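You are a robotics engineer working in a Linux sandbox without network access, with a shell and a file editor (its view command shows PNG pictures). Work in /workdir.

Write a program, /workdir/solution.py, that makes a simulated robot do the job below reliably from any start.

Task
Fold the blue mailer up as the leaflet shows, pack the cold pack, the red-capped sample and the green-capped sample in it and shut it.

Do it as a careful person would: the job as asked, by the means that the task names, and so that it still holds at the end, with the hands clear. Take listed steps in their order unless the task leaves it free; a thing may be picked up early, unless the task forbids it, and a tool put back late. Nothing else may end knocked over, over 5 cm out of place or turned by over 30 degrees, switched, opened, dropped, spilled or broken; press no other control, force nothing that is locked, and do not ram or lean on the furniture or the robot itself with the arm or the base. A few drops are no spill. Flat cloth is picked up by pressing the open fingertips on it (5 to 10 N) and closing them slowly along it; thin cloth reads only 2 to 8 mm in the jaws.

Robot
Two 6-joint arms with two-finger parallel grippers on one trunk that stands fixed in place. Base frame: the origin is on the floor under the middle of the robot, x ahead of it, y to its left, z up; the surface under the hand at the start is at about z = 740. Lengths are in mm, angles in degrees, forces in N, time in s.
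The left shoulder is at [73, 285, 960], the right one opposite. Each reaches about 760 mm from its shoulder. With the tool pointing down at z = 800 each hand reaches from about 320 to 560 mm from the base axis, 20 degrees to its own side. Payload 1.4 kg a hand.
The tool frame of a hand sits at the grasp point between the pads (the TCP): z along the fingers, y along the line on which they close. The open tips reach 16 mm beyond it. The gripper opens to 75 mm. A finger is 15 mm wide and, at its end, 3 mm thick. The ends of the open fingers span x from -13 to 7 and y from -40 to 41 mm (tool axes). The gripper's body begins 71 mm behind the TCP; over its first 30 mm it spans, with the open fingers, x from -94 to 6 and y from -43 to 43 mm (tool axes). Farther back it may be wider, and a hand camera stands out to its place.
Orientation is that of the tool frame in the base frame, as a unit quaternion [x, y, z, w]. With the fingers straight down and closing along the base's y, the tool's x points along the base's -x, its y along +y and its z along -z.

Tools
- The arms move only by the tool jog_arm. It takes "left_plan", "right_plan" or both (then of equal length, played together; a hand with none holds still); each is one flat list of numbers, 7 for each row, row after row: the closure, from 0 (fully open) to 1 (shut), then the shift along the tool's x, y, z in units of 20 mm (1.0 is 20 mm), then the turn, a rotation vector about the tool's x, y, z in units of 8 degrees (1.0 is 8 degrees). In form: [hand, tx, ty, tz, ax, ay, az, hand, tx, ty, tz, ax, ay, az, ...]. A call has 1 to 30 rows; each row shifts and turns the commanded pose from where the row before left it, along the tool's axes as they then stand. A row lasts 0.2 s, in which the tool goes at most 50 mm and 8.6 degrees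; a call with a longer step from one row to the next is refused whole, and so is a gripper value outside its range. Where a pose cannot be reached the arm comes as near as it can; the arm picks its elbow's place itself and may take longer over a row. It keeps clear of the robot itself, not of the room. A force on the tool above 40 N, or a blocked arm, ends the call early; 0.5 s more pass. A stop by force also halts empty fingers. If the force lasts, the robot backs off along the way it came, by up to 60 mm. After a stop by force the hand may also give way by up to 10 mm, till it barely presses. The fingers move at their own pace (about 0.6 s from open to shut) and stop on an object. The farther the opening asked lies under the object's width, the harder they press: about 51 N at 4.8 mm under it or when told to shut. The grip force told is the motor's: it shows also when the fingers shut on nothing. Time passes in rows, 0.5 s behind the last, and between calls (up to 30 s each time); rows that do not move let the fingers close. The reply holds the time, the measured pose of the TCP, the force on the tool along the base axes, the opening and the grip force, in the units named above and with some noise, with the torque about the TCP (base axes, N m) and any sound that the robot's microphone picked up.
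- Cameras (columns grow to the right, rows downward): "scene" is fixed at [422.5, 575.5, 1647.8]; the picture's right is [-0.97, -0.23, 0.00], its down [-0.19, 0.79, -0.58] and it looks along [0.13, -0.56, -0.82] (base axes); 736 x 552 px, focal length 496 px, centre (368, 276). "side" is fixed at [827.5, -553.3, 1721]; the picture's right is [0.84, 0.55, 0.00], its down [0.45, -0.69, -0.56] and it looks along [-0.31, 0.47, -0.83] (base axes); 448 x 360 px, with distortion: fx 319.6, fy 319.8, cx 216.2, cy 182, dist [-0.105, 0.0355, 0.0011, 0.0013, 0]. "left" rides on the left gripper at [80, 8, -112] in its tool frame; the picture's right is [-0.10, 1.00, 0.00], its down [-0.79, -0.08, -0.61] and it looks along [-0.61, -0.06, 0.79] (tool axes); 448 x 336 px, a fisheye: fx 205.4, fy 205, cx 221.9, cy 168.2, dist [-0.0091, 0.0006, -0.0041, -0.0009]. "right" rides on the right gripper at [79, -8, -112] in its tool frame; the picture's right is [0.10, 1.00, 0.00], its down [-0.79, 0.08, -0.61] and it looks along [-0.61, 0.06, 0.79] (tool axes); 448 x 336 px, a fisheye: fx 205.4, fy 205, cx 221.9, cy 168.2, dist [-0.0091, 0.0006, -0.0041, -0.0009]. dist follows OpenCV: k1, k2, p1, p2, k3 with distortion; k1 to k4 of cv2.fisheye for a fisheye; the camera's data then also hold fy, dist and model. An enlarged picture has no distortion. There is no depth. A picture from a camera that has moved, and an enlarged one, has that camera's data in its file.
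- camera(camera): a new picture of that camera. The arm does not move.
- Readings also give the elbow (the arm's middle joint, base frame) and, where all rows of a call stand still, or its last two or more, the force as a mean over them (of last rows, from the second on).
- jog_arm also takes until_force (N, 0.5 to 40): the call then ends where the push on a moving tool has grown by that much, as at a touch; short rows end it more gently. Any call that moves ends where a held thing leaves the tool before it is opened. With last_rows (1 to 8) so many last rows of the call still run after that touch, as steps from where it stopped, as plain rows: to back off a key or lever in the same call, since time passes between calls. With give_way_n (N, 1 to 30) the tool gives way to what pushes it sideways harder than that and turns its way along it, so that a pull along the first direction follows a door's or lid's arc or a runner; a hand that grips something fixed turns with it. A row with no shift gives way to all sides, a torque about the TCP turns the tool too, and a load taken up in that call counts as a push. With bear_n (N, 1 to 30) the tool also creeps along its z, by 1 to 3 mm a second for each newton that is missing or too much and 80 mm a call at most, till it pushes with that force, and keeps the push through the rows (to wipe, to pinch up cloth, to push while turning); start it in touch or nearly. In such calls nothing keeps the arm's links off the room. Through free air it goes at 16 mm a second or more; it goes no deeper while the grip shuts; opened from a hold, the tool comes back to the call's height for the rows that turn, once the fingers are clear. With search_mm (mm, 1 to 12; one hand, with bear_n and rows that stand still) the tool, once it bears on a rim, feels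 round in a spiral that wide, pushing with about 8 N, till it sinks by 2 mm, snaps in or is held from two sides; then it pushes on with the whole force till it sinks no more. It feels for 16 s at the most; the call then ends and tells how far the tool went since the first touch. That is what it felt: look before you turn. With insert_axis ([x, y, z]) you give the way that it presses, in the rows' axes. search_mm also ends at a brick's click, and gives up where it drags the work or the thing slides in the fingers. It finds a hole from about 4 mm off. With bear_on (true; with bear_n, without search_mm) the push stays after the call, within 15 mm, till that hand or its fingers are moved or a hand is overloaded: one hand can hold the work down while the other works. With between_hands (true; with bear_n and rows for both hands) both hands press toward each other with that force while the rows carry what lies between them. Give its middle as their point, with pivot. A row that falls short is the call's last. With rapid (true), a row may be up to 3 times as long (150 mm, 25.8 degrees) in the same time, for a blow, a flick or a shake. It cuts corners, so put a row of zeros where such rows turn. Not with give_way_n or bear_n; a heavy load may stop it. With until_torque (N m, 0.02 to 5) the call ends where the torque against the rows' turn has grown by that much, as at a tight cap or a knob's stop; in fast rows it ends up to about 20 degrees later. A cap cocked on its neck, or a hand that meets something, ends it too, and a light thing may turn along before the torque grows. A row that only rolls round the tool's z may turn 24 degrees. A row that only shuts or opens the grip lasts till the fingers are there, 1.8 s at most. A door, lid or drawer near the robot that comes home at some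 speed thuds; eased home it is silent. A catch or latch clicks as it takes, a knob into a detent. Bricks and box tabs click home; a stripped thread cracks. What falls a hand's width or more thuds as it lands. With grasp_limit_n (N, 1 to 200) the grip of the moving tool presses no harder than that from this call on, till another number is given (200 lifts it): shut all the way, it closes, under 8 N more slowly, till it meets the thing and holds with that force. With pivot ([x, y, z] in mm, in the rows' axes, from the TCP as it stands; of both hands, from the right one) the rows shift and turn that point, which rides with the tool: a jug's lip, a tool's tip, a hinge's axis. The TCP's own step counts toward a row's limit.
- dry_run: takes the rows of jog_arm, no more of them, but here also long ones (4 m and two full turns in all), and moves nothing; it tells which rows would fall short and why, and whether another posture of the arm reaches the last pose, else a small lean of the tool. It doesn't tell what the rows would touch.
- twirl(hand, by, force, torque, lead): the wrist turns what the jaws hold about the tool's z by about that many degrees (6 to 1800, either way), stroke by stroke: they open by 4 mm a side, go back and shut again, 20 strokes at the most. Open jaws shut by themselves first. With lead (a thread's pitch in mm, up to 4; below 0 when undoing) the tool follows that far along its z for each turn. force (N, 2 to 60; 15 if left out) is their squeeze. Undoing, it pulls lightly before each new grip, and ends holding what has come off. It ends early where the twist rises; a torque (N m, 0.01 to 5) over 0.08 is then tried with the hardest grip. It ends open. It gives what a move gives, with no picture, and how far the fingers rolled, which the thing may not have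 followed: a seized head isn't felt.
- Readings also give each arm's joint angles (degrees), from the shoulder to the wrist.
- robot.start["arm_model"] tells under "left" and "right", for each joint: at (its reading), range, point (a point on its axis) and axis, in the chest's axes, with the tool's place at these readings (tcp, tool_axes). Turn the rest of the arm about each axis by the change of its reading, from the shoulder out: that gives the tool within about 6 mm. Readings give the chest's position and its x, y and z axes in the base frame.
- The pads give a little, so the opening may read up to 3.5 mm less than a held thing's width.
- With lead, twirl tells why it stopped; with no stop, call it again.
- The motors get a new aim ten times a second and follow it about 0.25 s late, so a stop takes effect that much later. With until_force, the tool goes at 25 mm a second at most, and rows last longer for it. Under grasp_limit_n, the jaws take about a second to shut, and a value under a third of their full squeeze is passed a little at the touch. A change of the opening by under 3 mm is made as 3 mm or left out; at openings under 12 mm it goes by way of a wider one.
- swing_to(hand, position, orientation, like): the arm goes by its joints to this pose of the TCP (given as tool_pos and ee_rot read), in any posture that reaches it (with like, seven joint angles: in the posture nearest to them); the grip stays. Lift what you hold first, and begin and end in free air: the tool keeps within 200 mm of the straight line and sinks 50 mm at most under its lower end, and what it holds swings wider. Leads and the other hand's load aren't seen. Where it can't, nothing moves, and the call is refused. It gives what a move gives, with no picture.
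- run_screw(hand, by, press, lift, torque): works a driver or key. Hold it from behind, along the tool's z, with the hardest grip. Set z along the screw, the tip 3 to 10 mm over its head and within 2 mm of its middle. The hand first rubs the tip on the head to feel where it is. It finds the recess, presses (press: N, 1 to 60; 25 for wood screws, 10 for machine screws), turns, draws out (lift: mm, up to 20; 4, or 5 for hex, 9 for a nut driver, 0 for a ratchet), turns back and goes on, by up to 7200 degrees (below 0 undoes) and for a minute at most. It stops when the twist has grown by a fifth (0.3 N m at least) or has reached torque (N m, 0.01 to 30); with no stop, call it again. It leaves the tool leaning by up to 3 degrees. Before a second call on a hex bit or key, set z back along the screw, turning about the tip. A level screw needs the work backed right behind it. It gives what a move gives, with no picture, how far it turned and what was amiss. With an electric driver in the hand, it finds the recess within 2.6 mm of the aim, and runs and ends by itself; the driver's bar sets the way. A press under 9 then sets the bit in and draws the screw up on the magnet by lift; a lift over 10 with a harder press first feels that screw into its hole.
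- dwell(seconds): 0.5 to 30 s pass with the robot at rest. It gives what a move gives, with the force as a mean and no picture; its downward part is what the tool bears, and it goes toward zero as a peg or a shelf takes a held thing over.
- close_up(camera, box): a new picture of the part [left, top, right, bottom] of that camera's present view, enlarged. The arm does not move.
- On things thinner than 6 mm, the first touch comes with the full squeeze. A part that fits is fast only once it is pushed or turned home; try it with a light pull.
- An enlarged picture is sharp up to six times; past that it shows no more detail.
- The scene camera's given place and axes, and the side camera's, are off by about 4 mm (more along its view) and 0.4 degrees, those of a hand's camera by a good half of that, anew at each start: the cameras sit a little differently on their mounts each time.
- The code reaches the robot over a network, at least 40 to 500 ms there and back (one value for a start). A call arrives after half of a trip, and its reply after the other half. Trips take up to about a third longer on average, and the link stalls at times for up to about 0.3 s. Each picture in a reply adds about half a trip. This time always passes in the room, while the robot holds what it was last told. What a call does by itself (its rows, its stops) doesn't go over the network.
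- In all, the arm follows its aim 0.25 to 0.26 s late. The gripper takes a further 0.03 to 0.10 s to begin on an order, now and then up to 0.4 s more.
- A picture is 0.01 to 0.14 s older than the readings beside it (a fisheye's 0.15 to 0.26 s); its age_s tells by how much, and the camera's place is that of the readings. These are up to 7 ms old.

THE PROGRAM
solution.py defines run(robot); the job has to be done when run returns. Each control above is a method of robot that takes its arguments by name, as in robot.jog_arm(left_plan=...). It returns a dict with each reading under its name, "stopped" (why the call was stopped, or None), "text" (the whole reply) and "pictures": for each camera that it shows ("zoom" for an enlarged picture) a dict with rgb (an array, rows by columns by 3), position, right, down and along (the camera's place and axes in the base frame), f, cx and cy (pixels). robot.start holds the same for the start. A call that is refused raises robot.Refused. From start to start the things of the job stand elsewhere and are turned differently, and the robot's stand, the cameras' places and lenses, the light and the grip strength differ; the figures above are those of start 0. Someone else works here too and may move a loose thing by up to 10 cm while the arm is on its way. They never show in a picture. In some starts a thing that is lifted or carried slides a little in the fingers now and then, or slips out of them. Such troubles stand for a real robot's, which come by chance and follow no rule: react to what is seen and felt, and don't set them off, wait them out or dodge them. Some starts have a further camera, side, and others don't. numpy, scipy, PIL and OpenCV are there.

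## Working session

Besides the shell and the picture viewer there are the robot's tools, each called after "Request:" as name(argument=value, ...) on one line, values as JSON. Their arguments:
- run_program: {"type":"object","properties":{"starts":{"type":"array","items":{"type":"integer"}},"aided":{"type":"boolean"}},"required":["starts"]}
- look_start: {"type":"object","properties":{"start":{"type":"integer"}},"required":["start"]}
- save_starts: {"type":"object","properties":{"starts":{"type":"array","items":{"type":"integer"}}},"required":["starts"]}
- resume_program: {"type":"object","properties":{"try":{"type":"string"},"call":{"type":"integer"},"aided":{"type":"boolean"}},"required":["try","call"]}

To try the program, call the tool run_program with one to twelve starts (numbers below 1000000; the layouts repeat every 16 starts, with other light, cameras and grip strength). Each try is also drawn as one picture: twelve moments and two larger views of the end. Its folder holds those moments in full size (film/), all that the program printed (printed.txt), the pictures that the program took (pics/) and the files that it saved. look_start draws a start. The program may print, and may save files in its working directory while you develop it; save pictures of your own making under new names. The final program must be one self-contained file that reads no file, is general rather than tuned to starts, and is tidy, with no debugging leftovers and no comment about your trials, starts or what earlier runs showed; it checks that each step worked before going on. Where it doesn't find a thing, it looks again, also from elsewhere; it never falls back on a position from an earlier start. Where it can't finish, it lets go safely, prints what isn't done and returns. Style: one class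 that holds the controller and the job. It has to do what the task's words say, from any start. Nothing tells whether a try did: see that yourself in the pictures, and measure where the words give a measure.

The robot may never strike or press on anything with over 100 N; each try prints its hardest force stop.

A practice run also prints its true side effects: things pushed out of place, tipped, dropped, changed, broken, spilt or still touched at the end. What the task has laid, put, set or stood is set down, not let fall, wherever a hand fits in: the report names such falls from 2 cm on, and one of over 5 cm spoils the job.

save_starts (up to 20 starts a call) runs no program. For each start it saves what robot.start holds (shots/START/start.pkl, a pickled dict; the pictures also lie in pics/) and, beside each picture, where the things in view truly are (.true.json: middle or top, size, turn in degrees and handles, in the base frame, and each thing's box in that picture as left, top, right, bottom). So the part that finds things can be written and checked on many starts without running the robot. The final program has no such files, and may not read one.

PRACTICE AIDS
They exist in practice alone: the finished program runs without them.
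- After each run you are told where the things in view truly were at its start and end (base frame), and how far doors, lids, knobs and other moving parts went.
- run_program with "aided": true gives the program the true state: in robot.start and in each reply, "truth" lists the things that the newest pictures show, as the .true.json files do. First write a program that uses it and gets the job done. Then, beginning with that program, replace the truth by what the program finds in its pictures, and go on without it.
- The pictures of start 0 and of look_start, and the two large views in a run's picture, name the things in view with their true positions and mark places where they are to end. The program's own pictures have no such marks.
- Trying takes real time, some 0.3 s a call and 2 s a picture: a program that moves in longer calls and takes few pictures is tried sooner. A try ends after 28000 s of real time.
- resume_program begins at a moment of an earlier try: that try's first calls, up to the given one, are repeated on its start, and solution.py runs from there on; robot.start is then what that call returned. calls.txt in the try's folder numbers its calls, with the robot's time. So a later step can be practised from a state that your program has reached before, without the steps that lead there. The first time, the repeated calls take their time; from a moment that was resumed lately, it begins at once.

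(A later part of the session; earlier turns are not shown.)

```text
truly, at the end (base frame, mm): blue mailer middle [452.0, -25.0, 741.0], turned -88.0 degrees; cold pack middle [454.0, 28.0, 751.0], turned 1.0 degrees; blue mailer inside top [456.0, -25.0, 743.0], turned -88.0 degrees; blue mailer left wall top middle [449.0, 70.0, 815.0], turned to 87.5 degrees (shut 90.0, open 0.0); blue mailer right wall top middle [454.0, -120.0, 815.0], turned to 89.9 degrees (shut 90.0, open 0.0); blue mailer left outer wall middle [449.0, 73.0, 778.0], turned to 89.6 degrees (shut 90.0, open 0.0); blue mailer right outer wall middle [454.0, -124.0, 778.0], turned to 89.6 degrees (shut 90.0, open 0.0); blue mailer right front ear middle [420.0, -121.0, 777.0], turned to 89.5 degrees (shut 90.0, open 0.0); blue mailer left inner wall middle [449.0, 66.0, 779.0], turned to 92.3 degrees (shut 90.0, open 0.0); blue mailer left back ear middle [482.0, 71.0, 776.0], turned to 89.6 degrees (shut 90.0, open 0.0); blue mailer left front ear middle [415.0, 69.0, 777.0], turned to 89.6 degrees (shut 90.0, open 0.0); blue mailer left lid wing middle [451.0, 62.0, 785.0], turned to 88.8 degrees (shut 90.0, open 0.0); blue mailer right inner wall middle [454.0, -117.0, 779.0], turned to 89.6 degrees (shut 90.0, open 0.0); blue mailer right lid wing middle [456.0, -113.0, 785.0], turned to 89.2 degrees (shut 90.0, open 0.0); blue mailer right back ear middle [488.0, -119.0, 776.0], turned to 89.6 degrees (shut 90.0, open 0.0); blue mailer lid middle [452.0, -25.0, 812.0], turned to 91.5 degrees (shut 90.0, open 0.0)
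truly, parts that move: blue mailer left front ear turns from 90 (shut) to 0 (open) degrees: -0 at the start, -23.9 to 159.7 on the way, 89.6 at the end; blue mailer right inner wall turns from 90 (shut) to 0 (open) degrees: 0 at the start, -2.3 to 109.2 on the way, 89.6 at the end; blue mailer right wall top turns from 90 (shut) to 0 (open) degrees: 0 at the start, -0.9 to 98.9 on the way, 89.9 at the end; blue mailer left outer wall turns from 90 (shut) to 0 (open) degrees: 0 at the start, 0 to 90.4 on the way, 89.6 at the end; blue mailer right outer wall turns from 90 (shut) to 0 (open) degrees: 0 at the start, 0 to 90.3 on the way, 89.6 at the end; blue mailer left wall top turns from 90 (shut) to 0 (open) degrees: 0 at the start, -0.1 to 91 on the way, 87.5 at the end; blue mailer left inner wall turns from 90 (shut) to 0 (open) degrees: 0 at the start, -2 to 135.8 on the way, 92.3 at the end; blue mailer right front ear turns from 90 (shut) to 0 (open) degrees: -0 at the start, -26.6 to 158.5 on the way, 89.5 at the end
done

start 253: the program ran to its end; ended at 1020 s after 489 calls; force stops 0; side effects: none; picture: runs/114_start253/film.png
truly, at the start (base frame, mm): blue mailer middle [387.0, -119.0, 741.0], turned -97.0 degrees; cold pack middle [418.0, 316.0, 748.0], turned -108.0 degrees; blue mailer inside top [391.0, -120.0, 743.0], turned -97.0 degrees; red-capped sample middle [350.0, -458.0, 748.0], turned 19.0 degrees; green-capped sample middle [500.0, -476.0, 748.0], turned -80.0 degrees; blue mailer left front ear middle [305.0, 14.0, 741.0], turned to -0.0 degrees (shut 90.0, open 0.0); blue mailer front wall middle [290.0, -108.0, 741.0], turned to 0.0 degrees (shut 90.0, open 0.0); blue mailer left outer wall middle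 [403.0, 15.0, 741.0], turned to 0.0 degrees (shut 90.0, open 0.0); blue mailer left wall top middle [408.0, 54.0, 741.0], turned to 0.0 degrees (shut 90.0, open 0.0); blue mailer left inner wall middle [412.0, 93.0, 741.0], turned to 0.0 degrees (shut 90.0, open 0.0); blue mailer right front ear middle [276.0, -230.0, 741.0], turned to -0.0 degrees (shut 90.0, open 0.0); blue mailer left back ear middle [497.0, -9.0, 741.0], turned to 0.0 degrees (shut 90.0, open 0.0); blue mailer back wall middle [484.0, -131.0, 741.0], turned to -0.0 degrees (shut 90.0, open 0.0); blue mailer right outer wall middle [371.0, -253.0, 741.0], turned to 0.0 degrees (shut 90.0, open 0.0); blue mailer right inner wall middle [362.0, -332.0, 741.0], turned to 0.0 degrees (shut 90.0, open 0.0); blue mailer right wall top middle [366.0, -293.0, 741.0], turned to 0.0 degrees (shut 90.0, open 0.0)
truly, at the end (base frame, mm): blue mailer middle [456.0, -25.0, 741.0], turned -91.0 degrees; cold pack middle [463.0, 27.0, 751.0], turned 178.0 degrees; blue mailer inside top [460.0, -25.0, 743.0], turned -91.0 degrees; red-capped sample middle [452.0, -85.0, 751.0], turned 1.0 degrees; green-capped sample middle [451.0, -31.0, 751.0], turned -1.0 degrees; blue mailer left wall top middle [458.0, 70.0, 815.0], turned to 87.4 degrees (shut 90.0, open 0.0); blue mailer right wall top middle [454.0, -120.0, 815.0], turned to 88.8 degrees (shut 90.0, open 0.0); blue mailer left outer wall middle [459.0, 73.0, 778.0], turned to 89.7 degrees (shut 90.0, open 0.0); blue mailer right outer wall middle [454.0, -124.0, 778.0], turned to 89.6 degrees (shut 90.0, open 0.0); blue mailer left front ear middle [424.0, 71.0, 777.0], turned to 89.6 degrees (shut 90.0, open 0.0); blue mailer left inner wall middle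 [458.0, 67.0, 779.0], turned to 92.7 degrees (shut 90.0, open 0.0); blue mailer left lid wing middle [460.0, 63.0, 785.0], turned to 88.4 degrees (shut 90.0, open 0.0); blue mailer right inner wall middle [454.0, -116.0, 779.0], turned to 90.6 degrees (shut 90.0, open 0.0); blue mailer right front ear middle [420.0, -119.0, 777.0], turned to 89.5 degrees (shut 90.0, open 0.0); blue mailer right lid wing middle [456.0, -112.0, 785.0], turned to 89.1 degrees (shut 90.0, open 0.0); blue mailer right back ear middle [488.0, -121.0, 776.0], turned to 89.6 degrees (shut 90.0, open 0.0)
truly, parts that move: blue mailer left front ear turns from 90 (shut) to 0 (open) degrees: -0 at the start, -20.2 to 157.3 on the way, 89.6 at the end; blue mailer front wall turns from 90 (shut) to 0 (open) degrees: 0 at the start, 0 to 143.9 on the way, 89.4 at the end; blue mailer left outer wall turns from 90 (shut) to 0 (open) degrees: 0 at the start, 0 to 90.4 on the way, 89.7 at the end; blue mailer left wall top turns from 90 (shut) to 0 (open) degrees: 0 at the start, -0.2 to 90.2 on the way, 87.4 at the end; blue mailer left inner wall turns from 90 (shut) to 0 (open) degrees: 0 at the start, -1.6 to 135.4 on the way, 92.7 at the end; blue mailer right front ear turns from 90 (shut) to 0 (open) degrees: -0 at the start, -23.1 to 155.3 on the way, 89.5 at the end; blue mailer left back ear turns from 90 (shut) to 0 (open) degrees: 0 at the start, 0 to 155.1 on the way, 89.6 at the end; blue mailer back wall turns from 90 (shut) to 0 (open) degrees: -0 at the start, -0 to 91.1 on the way, 90.7 at the end
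done

start 254: the program ran to its end; ended at 1080 s after 477 calls; force stops 0; side effects: none; picture: runs/114_start254/film.png
truly, at the start (base frame, mm): blue mailer middle [399.0, 61.0, 741.0], turned -90.0 degrees; cold pack middle [414.0, 467.0, 748.0], turned -167.0 degrees; blue mailer inside top [403.0, 61.0, 743.0], turned -90.0 degrees; red-capped sample middle [379.0, -332.0, 748.0], turned 162.0 degrees; green-capped sample middle [510.0, -280.0, 748.0], turned 34.0 degrees; blue mailer left front ear middle [302.0, 184.0, 741.0], turned to -0.0 degrees (shut 90.0, open 0.0); blue mailer front wall middle [301.0, 61.0, 741.0], turned to 0.0 degrees (shut 90.0, open 0.0); blue mailer right front ear middle [302.0, -62.0, 741.0], turned to -0.0 degrees (shut 90.0, open 0.0); blue mailer right inner wall middle [399.0, -153.0, 741.0], turned to 0.0 degrees (shut 90.0, open 0.0); blue mailer right wall top middle [399.0, -114.0, 741.0], turned to 0.0 degrees (shut 90.0, open 0.0); blue mailer left outer wall middle [399.0, 196.0, 741.0], turned to 0.0 degrees (shut 90.0, open 0.0); blue mailer right outer wall middle [399.0, -74.0, 741.0], turned to 0.0 degrees (shut 90.0, open 0.0); blue mailer left wall top middle [399.0, 236.0, 741.0], turned to 0.0 degrees (shut 90.0, open 0.0); blue mailer left inner wall middle [399.0, 275.0, 741.0], turned to 0.0 degrees (shut 90.0, open 0.0); blue mailer left back ear middle [496.0, 184.0, 741.0], turned to 0.0 degrees (shut 90.0, open 0.0); blue mailer back wall middle [497.0, 61.0, 741.0], turned to -0.0 degrees (shut 90.0, open 0.0)
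truly, at the end (base frame, mm): blue mailer middle [466.0, -25.0, 741.0], turned -90.0 degrees; cold pack middle [464.0, 31.0, 751.0], turned 178.0 degrees; blue mailer inside top [470.0, -25.0, 743.0], turned -90.0 degrees; red-capped sample middle [468.0, -82.0, 751.0], turned -178.0 degrees; green-capped sample middle [465.0, -27.0, 751.0], turned 0.0 degrees; blue mailer right wall top middle [467.0, -120.0, 815.0], turned to 87.7 degrees (shut 90.0, open 0.0); blue mailer left wall top middle [466.0, 70.0, 815.0], turned to 90.3 degrees (shut 90.0, open 0.0); blue mailer right outer wall middle [467.0, -123.0, 778.0], turned to 89.6 degrees (shut 90.0, open 0.0); blue mailer left outer wall middle [466.0, 74.0, 778.0], turned to 89.6 degrees (shut 90.0, open 0.0); blue mailer right front ear middle [432.0, -120.0, 777.0], turned to 89.5 degrees (shut 90.0, open 0.0); blue mailer right inner wall middle [467.0, -116.0, 779.0], turned to 91.8 degrees (shut 90.0, open 0.0); blue mailer right lid wing middle [468.0, -112.0, 785.0], turned to 89.1 degrees (shut 90.0, open 0.0); blue mailer left front ear middle [432.0, 70.0, 777.0], turned to 89.5 degrees (shut 90.0, open 0.0); blue mailer right back ear middle [500.0, -120.0, 776.0], turned to 89.6 degrees (shut 90.0, open 0.0); blue mailer left inner wall middle [466.0, 67.0, 778.0], turned to 89.4 degrees (shut 90.0, open 0.0); blue mailer left lid wing middle [467.0, 63.0, 785.0], turned to 89.0 degrees (shut 90.0, open 0.0)
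truly, parts that move: blue mailer left front ear turns from 90 (shut) to 0 (open) degrees: -0 at the start, -23.9 to 159.2 on the way, 89.5 at the end; blue mailer front wall turns from 90 (shut) to 0 (open) degrees: 0 at the start, 0 to 144.2 on the way, 89.4 at the end; blue mailer right front ear turns from 90 (shut) to 0 (open) degrees: -0 at the start, -21.1 to 158.3 on the way, 89.5 at the end; blue mailer right inner wall turns from 90 (shut) to 0 (open) degrees: 0 at the start, -0.8 to 135.4 on the way, 91.8 at the end; blue mailer right wall top turns from 90 (shut) to 0 (open) degrees: 0 at the start, -0.4 to 91.3 on the way, 87.7 at the end; blue mailer left outer wall turns from 90 (shut) to 0 (open) degrees: 0 at the start, 0 to 90.4 on the way, 89.6 at the end; blue mailer right outer wall turns from 90 (shut) to 0 (open) degrees: 0 at the start, 0 to 90.4 on the way, 89.6 at the end; blue mailer left wall top turns from 90 (shut) to 0 (open) degrees: 0 at the start, -2.2 to 91.9 on the way, 90.3 at the end
done

start 255: the program ran to its end; ended at 1154 s after 466 calls; force stops 0; side effects: none; picture: runs/114_start255/film.png
truly, at the start (base frame, mm): blue mailer middle [337.0, 49.0, 741.0], turned -86.0 degrees; cold pack middle [365.0, 479.0, 748.0], turned 94.0 degrees; blue mailer inside top [341.0, 50.0, 743.0], turned -86.0 degrees; red-capped sample middle [335.0, -305.0, 748.0], turned -29.0 degrees; green-capped sample middle [443.0, -265.0, 748.0], turned 97.0 degrees; blue mailer right front ear middle [248.0, -79.0, 741.0], turned to -0.0 degrees (shut 90.0, open 0.0); blue mailer front wall middle [239.0, 43.0, 741.0], turned to 0.0 degrees (shut 90.0, open 0.0); blue mailer left front ear middle [232.0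, 165.0, 741.0], turned to -0.0 degrees (shut 90.0, open 0.0); blue mailer right outer wall middle [346.0, -85.0, 741.0], turned to 0.0 degrees (shut 90.0, open 0.0); blue mailer right wall top middle [348.0, -125.0, 741.0], turned to 0.0 degrees (shut 90.0, open 0.0); blue mailer right inner wall middle [351.0, -164.0, 741.0], turned to 0.0 degrees (shut 90.0, open 0.0); blue mailer left outer wall middle [328.0, 184.0, 741.0], turned to 0.0 degrees (shut 90.0, open 0.0); blue mailer left wall top middle [325.0, 224.0, 741.0], turned to 0.0 degrees (shut 90.0, open 0.0); blue mailer left inner wall middle [323.0, 263.0, 741.0], turned to 0.0 degrees (shut 90.0, open 0.0); blue mailer right back ear middle [441.0, -67.0, 741.0], turned to 0.0 degrees (shut 90.0, open 0.0); blue mailer back wall middle [435.0, 56.0, 741.0], turned to -0.0 degrees (shut 90.0, open 0.0)
truly, at the end (base frame, mm): blue mailer middle [456.0, -19.0, 741.0], turned -88.0 degrees; cold pack middle [445.0, 38.0, 751.0], turned 0.0 degrees; blue mailer inside top [460.0, -19.0, 743.0], turned -88.0 degrees; red-capped sample middle [457.0, -78.0, 751.0], turned 3.0 degrees; green-capped sample middle [457.0, -22.0, 751.0], turned -176.0 degrees; blue mailer right wall top middle [459.0, -114.0, 815.0], turned to 87.7 degrees (shut 90.0, open 0.0); blue mailer right lid wing middle [454.0, -107.0, 829.0], turned to 88.5 degrees (shut 90.0, open 0.0); blue mailer left wall top middle [453.0, 76.0, 814.0], turned to 90.9 degrees (shut 90.0, open 0.0); blue mailer left lid wing middle [449.0, 68.0, 829.0], turned to 88.5 degrees (shut 90.0, open 0.0); blue mailer right outer wall middle [459.0, -118.0, 778.0], turned to 89.6 degrees (shut 90.0, open 0.0); blue mailer right front ear middle [425.0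, -115.0, 777.0], turned to 89.6 degrees (shut 90.0, open 0.0); blue mailer right inner wall middle [459.0, -111.0, 779.0], turned to 91.7 degrees (shut 90.0, open 0.0); blue mailer left outer wall middle [453.0, 79.0, 778.0], turned to 89.6 degrees (shut 90.0, open 0.0); blue mailer right back ear middle [492.0, -113.0, 776.0], turned to 89.6 degrees (shut 90.0, open 0.0); blue mailer left front ear middle [419.0, 75.0, 777.0], turned to 89.6 degrees (shut 90.0, open 0.0); blue mailer left inner wall middle [453.0, 72.0, 778.0], turned to 88.5 degrees (shut 90.0, open 0.0)
truly, parts that move: blue mailer right front ear turns from 90 (shut) to 0 (open) degrees: -0 at the start, -20.9 to 156.3 on the way, 89.6 at the end; blue mailer front wall turns from 90 (shut) to 0 (open) degrees: 0 at the start, 0 to 144.2 on the way, 89.6 at the end; blue mailer left front ear turns from 90 (shut) to 0 (open) degrees: -0 at the start, -23.8 to 157.6 on the way, 89.6 at the end; blue mailer right outer wall turns from 90 (shut) to 0 (open) degrees: 0 at the start, 0 to 90.4 on the way, 89.6 at the end; blue mailer right wall top turns from 90 (shut) to 0 (open) degrees: 0 at the start, 0 to 91.3 on the way, 87.7 at the end; blue mailer right inner wall turns from 90 (shut) to 0 (open) degrees: 0 at the start, -1.5 to 134.7 on the way, 91.7 at the end; blue mailer left outer wall turns from 90 (shut) to 0 (open) degrees: 0 at the start, 0 to 90.3 on the way, 89.6 at the end; blue mailer left wall top turns from 90 (shut) to 0 (open) degrees: 0 at the start, -0.1 to 99.5 on the way, 90.9 at the end
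FAIL 9 the box cannot be held down

start 241: the program ran to its end; ended at 994 s after 452 calls; force stops 0; side effects: none; picture: runs/114_start241/film.png
truly, at the start (base frame, mm): blue mailer middle [337.0, 86.0, 741.0], turned -97.0 degrees; cold pack middle [350.0, 490.0, 748.0], turned 12.0 degrees; blue mailer inside top [341.0, 85.0, 743.0], turned -97.0 degrees; red-capped sample middle [312.0, -253.0, 748.0], turned -87.0 degrees; green-capped sample middle [413.0, -283.0, 748.0], turned 36.0 degrees; blue mailer left front ear middle [255.0, 219.0, 741.0], turned to -0.0 degrees (shut 90.0, open 0.0); blue mailer front wall middle [240.0, 97.0, 741.0], turned to 0.0 degrees (shut 90.0, open 0.0); blue mailer left outer wall middle [353.0, 220.0, 741.0], turned to 0.0 degrees (shut 90.0, open 0.0); blue mailer left wall top middle [357.0, 259.0, 741.0], turned to 0.0 degrees (shut 90.0, open 0.0); blue mailer right front ear middle [226.0, -24.0, 741.0], turned to -0.0 degrees (shut 90.0, open 0.0); blue mailer right wall top middle [316.0, -88.0, 741.0], turned to 0.0 degrees (shut 90.0, open 0.0); blue mailer right outer wall middle [321.0, -48.0, 741.0], turned to 0.0 degrees (shut 90.0, open 0.0); blue mailer right inner wall middle [311.0, -127.0, 741.0], turned to 0.0 degrees (shut 90.0, open 0.0); blue mailer left back ear middle [447.0, 196.0, 741.0], turned to 0.0 degrees (shut 90.0, open 0.0); blue mailer left inner wall middle [362.0, 298.0, 741.0], turned to 0.0 degrees (shut 90.0, open 0.0); blue mailer back wall middle [434.0, 74.0, 741.0], turned to -0.0 degrees (shut 90.0, open 0.0)
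truly, at the end (base frame, mm): blue mailer middle [511.0, -55.0, 741.0], turned -96.0 degrees; cold pack middle [503.0, 7.0, 751.0], turned -6.0 degrees; blue mailer inside top [515.0, -56.0, 743.0], turned -96.0 degrees; red-capped sample middle [489.0, -112.0, 751.0], turned 176.0 degrees; green-capped sample middle [495.0, -55.0, 751.0], turned -6.0 degrees; blue mailer right lid wing middle [506.0, -144.0, 849.0], turned to 87.5 degrees (shut 90.0, open 0.0); blue mailer right wall top middle [500.0, -150.0, 815.0], turned to 87.0 degrees (shut 90.0, open 0.0); blue mailer right outer wall middle [500.0, -153.0, 778.0], turned to 89.6 degrees (shut 90.0, open 0.0); blue mailer right back ear middle [534.0, -153.0, 777.0], turned to 89.6 degrees (shut 90.0, open 0.0); blue mailer right inner wall middle [501.0, -146.0, 779.0], turned to 92.4 degrees (shut 90.0, open 0.0); blue mailer right front ear middle [467.0, -146.0, 777.0], turned to 89.5 degrees (shut 90.0, open 0.0); blue mailer left lid wing middle [525.0, 32.0, 849.0], turned to 87.4 degrees (shut 90.0, open 0.0); blue mailer left wall top middle [521.0, 39.0, 815.0], turned to 89.6 degrees (shut 90.0, open 0.0); blue mailer left outer wall middle [521.0, 43.0, 778.0], turned to 89.6 degrees (shut 90.0, open 0.0); blue mailer left front ear middle [487.0, 43.0, 777.0], turned to 89.5 degrees (shut 90.0, open 0.0); blue mailer left inner wall middle [521.0, 36.0, 779.0], turned to 89.8 degrees (shut 90.0, open 0.0)
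truly, parts that move: blue mailer left front ear turns from 90 (shut) to 0 (open) degrees: -0 at the start, -21.3 to 157.6 on the way, 89.5 at the end; blue mailer front wall turns from 90 (shut) to 0 (open) degrees: 0 at the start, 0 to 143.1 on the way, 89.6 at the end; blue mailer left outer wall turns from 90 (shut) to 0 (open) degrees: 0 at the start, 0 to 90.3 on the way, 89.6 at the end; blue mailer left wall top turns from 90 (shut) to 0 (open) degrees: 0 at the start, -1.4 to 99.6 on the way, 89.6 at the end; blue mailer right front ear turns from 90 (shut) to 0 (open) degrees: -0 at the start, -18.1 to 163.3 on the way, 89.5 at the end; blue mailer right wall top turns from 90 (shut) to 0 (open) degrees: 0 at the start, -1.9 to 89.3 on the way, 87 at the end; blue mailer right outer wall turns from 90 (shut) to 0 (open) degrees: 0 at the start, 0 to 90.4 on the way, 89.6 at the end; blue mailer right inner wall turns from 90 (shut) to 0 (open) degrees: 0 at the start, 0 to 136.5 on the way, 92.4 at the end
FAIL 10 the right hand cannot reach [432.  57. 950.]

start 245: the program ran to its end; ended at 1001 s after 477 calls; force stops 0; side effects: none; picture: runs/114_start245/film.png
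truly, at the start (base frame, mm): blue mailer middle [388.0, -52.0, 741.0], turned -95.0 degrees; cold pack middle [427.0, 362.0, 748.0], turned -68.0 degrees; blue mailer inside top [392.0, -52.0, 743.0], turned -95.0 degrees; red-capped sample middle [342.0, -449.0, 748.0], turned -66.0 degrees; green-capped sample middle [481.0, -410.0, 748.0], turned -57.0 degrees; blue mailer left front ear middle [303.0, 79.0, 741.0], turned to -0.0 degrees (shut 90.0, open 0.0); blue mailer right inner wall middle [368.0, -265.0, 741.0], turned to 0.0 degrees (shut 90.0, open 0.0); blue mailer right wall top middle [372.0, -226.0, 741.0], turned to 0.0 degrees (shut 90.0, open 0.0); blue mailer right front ear middle [280.0, -165.0, 741.0], turned to -0.0 degrees (shut 90.0, open 0.0); blue mailer front wall middle [291.0, -43.0, 741.0], turned to 0.0 degrees (shut 90.0, open 0.0); blue mailer right outer wall middle [375.0, -186.0, 741.0], turned to 0.0 degrees (shut 90.0, open 0.0); blue mailer left outer wall middle [401.0, 83.0, 741.0], turned to 0.0 degrees (shut 90.0, open 0.0); blue mailer left wall top middle [404.0, 122.0, 741.0], turned to 0.0 degrees (shut 90.0, open 0.0); blue mailer right back ear middle [473.0, -183.0, 741.0], turned to 0.0 degrees (shut 90.0, open 0.0); blue mailer left inner wall middle [408.0, 161.0, 741.0], turned to 0.0 degrees (shut 90.0, open 0.0); blue mailer left back ear middle [496.0, 61.0, 741.0], turned to 0.0 degrees (shut 90.0, open 0.0)
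truly, at the end (base frame, mm): blue mailer middle [453.0, -18.0, 741.0], turned -87.0 degrees; cold pack middle [453.0, 42.0, 751.0], turned 0.0 degrees; blue mailer inside top [457.0, -17.0, 743.0], turned -87.0 degrees; red-capped sample middle [457.0, -76.0, 751.0], turned 5.0 degrees; green-capped sample middle [452.0, -19.0, 751.0], turned 3.0 degrees; blue mailer right wall top middle [459.0, -113.0, 815.0], turned to 89.7 degrees (shut 90.0, open 0.0); blue mailer left wall top middle [447.0, 77.0, 815.0], turned to 87.1 degrees (shut 90.0, open 0.0); blue mailer right outer wall middle [459.0, -116.0, 778.0], turned to 89.6 degrees (shut 90.0, open 0.0); blue mailer right front ear middle [425.0, -115.0, 777.0], turned to 89.5 degrees (shut 90.0, open 0.0); blue mailer left outer wall middle [447.0, 81.0, 778.0], turned to 89.7 degrees (shut 90.0, open 0.0); blue mailer right inner wall middle [459.0, -109.0, 779.0], turned to 89.9 degrees (shut 90.0, open 0.0); blue mailer right lid wing middle [460.0, -105.0, 785.0], turned to 89.0 degrees (shut 90.0, open 0.0); blue mailer right back ear middle [492.0, -110.0, 776.0], turned to 89.6 degrees (shut 90.0, open 0.0); blue mailer left inner wall middle [448.0, 74.0, 779.0], turned to 93.2 degrees (shut 90.0, open 0.0); blue mailer left lid wing middle [450.0, 70.0, 785.0], turned to 88.3 degrees (shut 90.0, open 0.0); blue mailer left back ear middle [481.0, 79.0, 776.0], turned to 89.6 degrees (shut 90.0, open 0.0)
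truly, parts that move: blue mailer left front ear turns from 90 (shut) to 0 (open) degrees: -0 at the start, -14.3 to 158 on the way, 89.6 at the end; blue mailer right inner wall turns from 90 (shut) to 0 (open) degrees: 0 at the start, -2.8 to 110.4 on the way, 89.9 at the end; blue mailer right wall top turns from 90 (shut) to 0 (open) degrees: 0 at the start, -1 to 99.5 on the way, 89.7 at the end; blue mailer right front ear turns from 90 (shut) to 0 (open) degrees: -0 at the start, -18.2 to 156.5 on the way, 89.5 at the end; blue mailer front wall turns from 90 (shut) to 0 (open) degrees: 0 at the start, 0 to 142 on the way, 89.4 at the end; blue mailer right outer wall turns from 90 (shut) to 0 (open) degrees: 0 at the start, 0 to 90.4 on the way, 89.6 at the end; blue mailer left outer wall turns from 90 (shut) to 0 (open) degrees: 0 at the start, 0 to 90.4 on the way, 89.7 at the end; blue mailer left wall top turns from 90 (shut) to 0 (open) degrees: 0 at the start, -0.1 to 90.1 on the way, 87.1 at the end
done

start 244: the program ran to its end; ended at 973 s after 468 calls; force stops 0; side effects: none; picture: runs/114_start244/film.png
truly, at the start (base frame, mm): blue mailer middle [438.0, 98.0, 741.0], turned -90.0 degrees; cold pack middle [470.0, 573.0, 748.0], turned 3.0 degrees; blue mailer inside top [442.0, 98.0, 743.0], turned -90.0 degrees; red-capped sample middle [392.0, -252.0, 748.0], turned -91.0 degrees; green-capped sample middle [559.0, -270.0, 748.0], turned -56.0 degrees; blue mailer left front ear middle [341.0, 221.0, 741.0], turned to -0.0 degrees (shut 90.0, open 0.0); blue mailer right front ear middle [341.0, -24.0, 741.0], turned to -0.0 degrees (shut 90.0, open 0.0); blue mailer left outer wall middle [438.0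, 233.0, 741.0], turned to 0.0 degrees (shut 90.0, open 0.0); blue mailer left wall top middle [438.0, 273.0, 741.0], turned to 0.0 degrees (shut 90.0, open 0.0); blue mailer front wall middle [340.0, 99.0, 741.0], turned to 0.0 degrees (shut 90.0, open 0.0); blue mailer left inner wall middle [438.0, 313.0, 741.0], turned to 0.0 degrees (shut 90.0, open 0.0); blue mailer right inner wall middle [438.0, -116.0, 741.0], turned to 0.0 degrees (shut 90.0, open 0.0); blue mailer right wall top middle [438.0, -76.0, 741.0], turned to 0.0 degrees (shut 90.0, open 0.0); blue mailer right outer wall middle [438.0, -37.0, 741.0], turned to 0.0 degrees (shut 90.0, open 0.0); blue mailer left back ear middle [535.0, 221.0, 741.0], turned to 0.0 degrees (shut 90.0, open 0.0); blue mailer back wall middle [536.0, 98.0, 741.0], turned to -0.0 degrees (shut 90.0, open 0.0)
truly, at the end (base frame, mm): blue mailer middle [445.0, -20.0, 741.0], turned -90.0 degrees; cold pack middle [442.0, 39.0, 751.0], turned -3.0 degrees; blue mailer inside top [449.0, -20.0, 743.0], turned -90.0 degrees; green-capped sample middle [443.0, -21.0, 751.0], turned 1.0 degrees; blue mailer right wall top middle [446.0, -115.0, 815.0], turned to 86.6 degrees (shut 90.0, open 0.0); blue mailer left wall top middle [445.0, 76.0, 814.0], turned to 91.8 degrees (shut 90.0, open 0.0); blue mailer right outer wall middle [446.0, -118.0, 778.0], turned to 89.7 degrees (shut 90.0, open 0.0); blue mailer left outer wall middle [445.0, 79.0, 778.0], turned to 89.6 degrees (shut 90.0, open 0.0); blue mailer right inner wall middle [446.0, -111.0, 779.0], turned to 93.2 degrees (shut 90.0, open 0.0); blue mailer left front ear middle [411.0, 75.0, 777.0], turned to 89.6 degrees (shut 90.0, open 0.0); blue mailer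 right lid wing middle [447.0, -107.0, 785.0], turned to 88.8 degrees (shut 90.0, open 0.0); blue mailer right back ear middle [479.0, -115.0, 776.0], turned to 89.6 degrees (shut 90.0, open 0.0); blue mailer right front ear middle [411.0, -115.0, 777.0], turned to 89.6 degrees (shut 90.0, open 0.0); blue mailer left inner wall middle [445.0, 72.0, 778.0], turned to 88.0 degrees (shut 90.0, open 0.0); blue mailer left lid wing middle [447.0, 68.0, 785.0], turned to 88.8 degrees (shut 90.0, open 0.0); blue mailer left back ear middle [478.0, 76.0, 776.0], turned to 89.6 degrees (shut 90.0, open 0.0)
truly, parts that move: blue mailer left front ear turns from 90 (shut) to 0 (open) degrees: -0 at the start, -26 to 155.7 on the way, 89.6 at the end; blue mailer right front ear turns from 90 (shut) to 0 (open) degrees: -0 at the start, -23.4 to 161.4 on the way, 89.6 at the end; blue mailer left outer wall turns from 90 (shut) to 0 (open) degrees: 0 at the start, 0 to 90.3 on the way, 89.6 at the end; blue mailer left wall top turns from 90 (shut) to 0 (open) degrees: 0 at the start, -0.3 to 99.3 on the way, 91.8 at the end; blue mailer front wall turns from 90 (shut) to 0 (open) degrees: 0 at the start, 0 to 145.1 on the way, 89.3 at the end; blue mailer left inner wall turns from 90 (shut) to 0 (open) degrees: 0 at the start, -2.2 to 105.4 on the way, 88 at the end; blue mailer right inner wall turns from 90 (shut) to 0 (open) degrees: 0 at the start, -1.8 to 135.3 on the way, 93.2 at the end; blue mailer right wall top turns from 90 (shut) to 0 (open) degrees: 0 at the start, -0.4 to 90.8 on the way, 86.6 at the end
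done
```

```bash
cd /workdir && ls runs | tail -20 && cat st.sh
```

```text
Fingers thicken OUTWARD (23 at base); racks cross the middle. In-box hand centre |y|<=38. Wings go down at y=+-71..88 -> keep items within |y|<=62: 2+1 stack. Tuck window 104..113.6 (stop = wings' front edges). Box+items only ~2.2N: every lid op needs holder or self-balanced force. Side posture roll=-90 (camera down, blade up) has good reach at rise 30-45.
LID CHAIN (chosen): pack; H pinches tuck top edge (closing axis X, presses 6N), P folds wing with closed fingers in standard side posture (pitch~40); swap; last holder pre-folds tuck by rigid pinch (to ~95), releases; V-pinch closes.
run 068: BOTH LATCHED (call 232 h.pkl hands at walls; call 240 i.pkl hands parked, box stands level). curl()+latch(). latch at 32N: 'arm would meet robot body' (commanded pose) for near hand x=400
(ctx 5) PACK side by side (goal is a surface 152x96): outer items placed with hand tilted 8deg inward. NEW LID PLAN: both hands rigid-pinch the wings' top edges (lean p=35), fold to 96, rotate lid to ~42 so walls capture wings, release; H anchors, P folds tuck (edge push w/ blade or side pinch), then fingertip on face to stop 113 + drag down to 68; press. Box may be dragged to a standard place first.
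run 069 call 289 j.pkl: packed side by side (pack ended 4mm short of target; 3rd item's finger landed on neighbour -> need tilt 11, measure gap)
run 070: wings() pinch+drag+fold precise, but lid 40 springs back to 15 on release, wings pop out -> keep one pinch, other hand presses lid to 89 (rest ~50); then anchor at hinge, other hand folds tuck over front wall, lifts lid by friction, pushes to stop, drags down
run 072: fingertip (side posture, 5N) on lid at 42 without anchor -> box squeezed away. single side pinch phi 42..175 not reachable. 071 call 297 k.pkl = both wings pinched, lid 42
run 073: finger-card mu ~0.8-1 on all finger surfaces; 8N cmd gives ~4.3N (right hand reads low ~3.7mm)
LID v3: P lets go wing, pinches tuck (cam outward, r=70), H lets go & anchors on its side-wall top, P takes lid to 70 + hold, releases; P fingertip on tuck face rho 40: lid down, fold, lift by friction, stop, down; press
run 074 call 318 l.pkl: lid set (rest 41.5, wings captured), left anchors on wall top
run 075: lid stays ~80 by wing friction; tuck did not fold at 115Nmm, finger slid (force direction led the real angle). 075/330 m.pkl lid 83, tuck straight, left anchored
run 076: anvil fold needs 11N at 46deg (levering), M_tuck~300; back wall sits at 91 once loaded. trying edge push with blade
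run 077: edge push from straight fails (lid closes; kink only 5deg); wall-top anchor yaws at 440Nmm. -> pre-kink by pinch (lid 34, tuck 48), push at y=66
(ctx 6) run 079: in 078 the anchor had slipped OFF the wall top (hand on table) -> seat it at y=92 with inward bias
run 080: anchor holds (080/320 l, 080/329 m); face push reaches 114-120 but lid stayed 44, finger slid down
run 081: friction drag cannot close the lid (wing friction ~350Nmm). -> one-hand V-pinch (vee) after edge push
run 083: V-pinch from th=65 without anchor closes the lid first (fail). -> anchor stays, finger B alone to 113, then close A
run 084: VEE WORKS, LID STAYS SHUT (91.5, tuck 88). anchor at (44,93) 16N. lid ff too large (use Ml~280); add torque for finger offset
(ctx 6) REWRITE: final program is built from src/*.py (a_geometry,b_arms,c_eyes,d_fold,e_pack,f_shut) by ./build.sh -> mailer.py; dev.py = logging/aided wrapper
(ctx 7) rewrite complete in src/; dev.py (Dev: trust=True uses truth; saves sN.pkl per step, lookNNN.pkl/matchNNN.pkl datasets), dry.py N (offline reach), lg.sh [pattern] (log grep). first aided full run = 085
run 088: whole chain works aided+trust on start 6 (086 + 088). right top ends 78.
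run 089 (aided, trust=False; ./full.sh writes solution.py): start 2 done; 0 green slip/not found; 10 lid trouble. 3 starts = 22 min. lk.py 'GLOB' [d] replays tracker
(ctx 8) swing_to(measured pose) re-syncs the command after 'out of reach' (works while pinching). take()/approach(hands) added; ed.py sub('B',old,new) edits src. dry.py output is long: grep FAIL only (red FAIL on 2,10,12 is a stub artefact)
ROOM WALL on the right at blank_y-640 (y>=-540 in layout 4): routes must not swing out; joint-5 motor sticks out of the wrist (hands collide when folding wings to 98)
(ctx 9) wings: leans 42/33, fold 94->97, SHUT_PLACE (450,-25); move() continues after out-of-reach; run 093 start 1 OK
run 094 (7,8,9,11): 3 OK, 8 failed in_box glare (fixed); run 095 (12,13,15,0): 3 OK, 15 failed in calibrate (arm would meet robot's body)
112_start217
112_start225
112_start227
112_start228
112_start231
112_start232
112_start233
113_start213
114_start240
114_start241
114_start242
114_start244
114_start245
114_start246
114_start250
114_start251
114_start252
114_start253
114_start254
114_start255
#!/bin/bash
# st.sh RUNGLOB FROMSTEP [TOSTEP] : compact log of steps
for r in $(ls -d /workdir/runs/$1/); do echo $r; sed 's/; the commanded pose.*//; s/roll\/latch //; s/stopped in row/stop/; s/the held thing left the tool/left/; s/ col\[[^]]*\]//; s/ red\[[^]]*\]//; s/ gre\[[^]]*\]//; s/out of reach, approached as far as the arm can/OOR/' $r/log.txt | awk -v a=$2 -v b=${3:-99} '$2=="===="{k=$3} k>=a&&k<=b' | grep -v "${V:-park/travel}" | cut -c1-${W:-170}; done
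```

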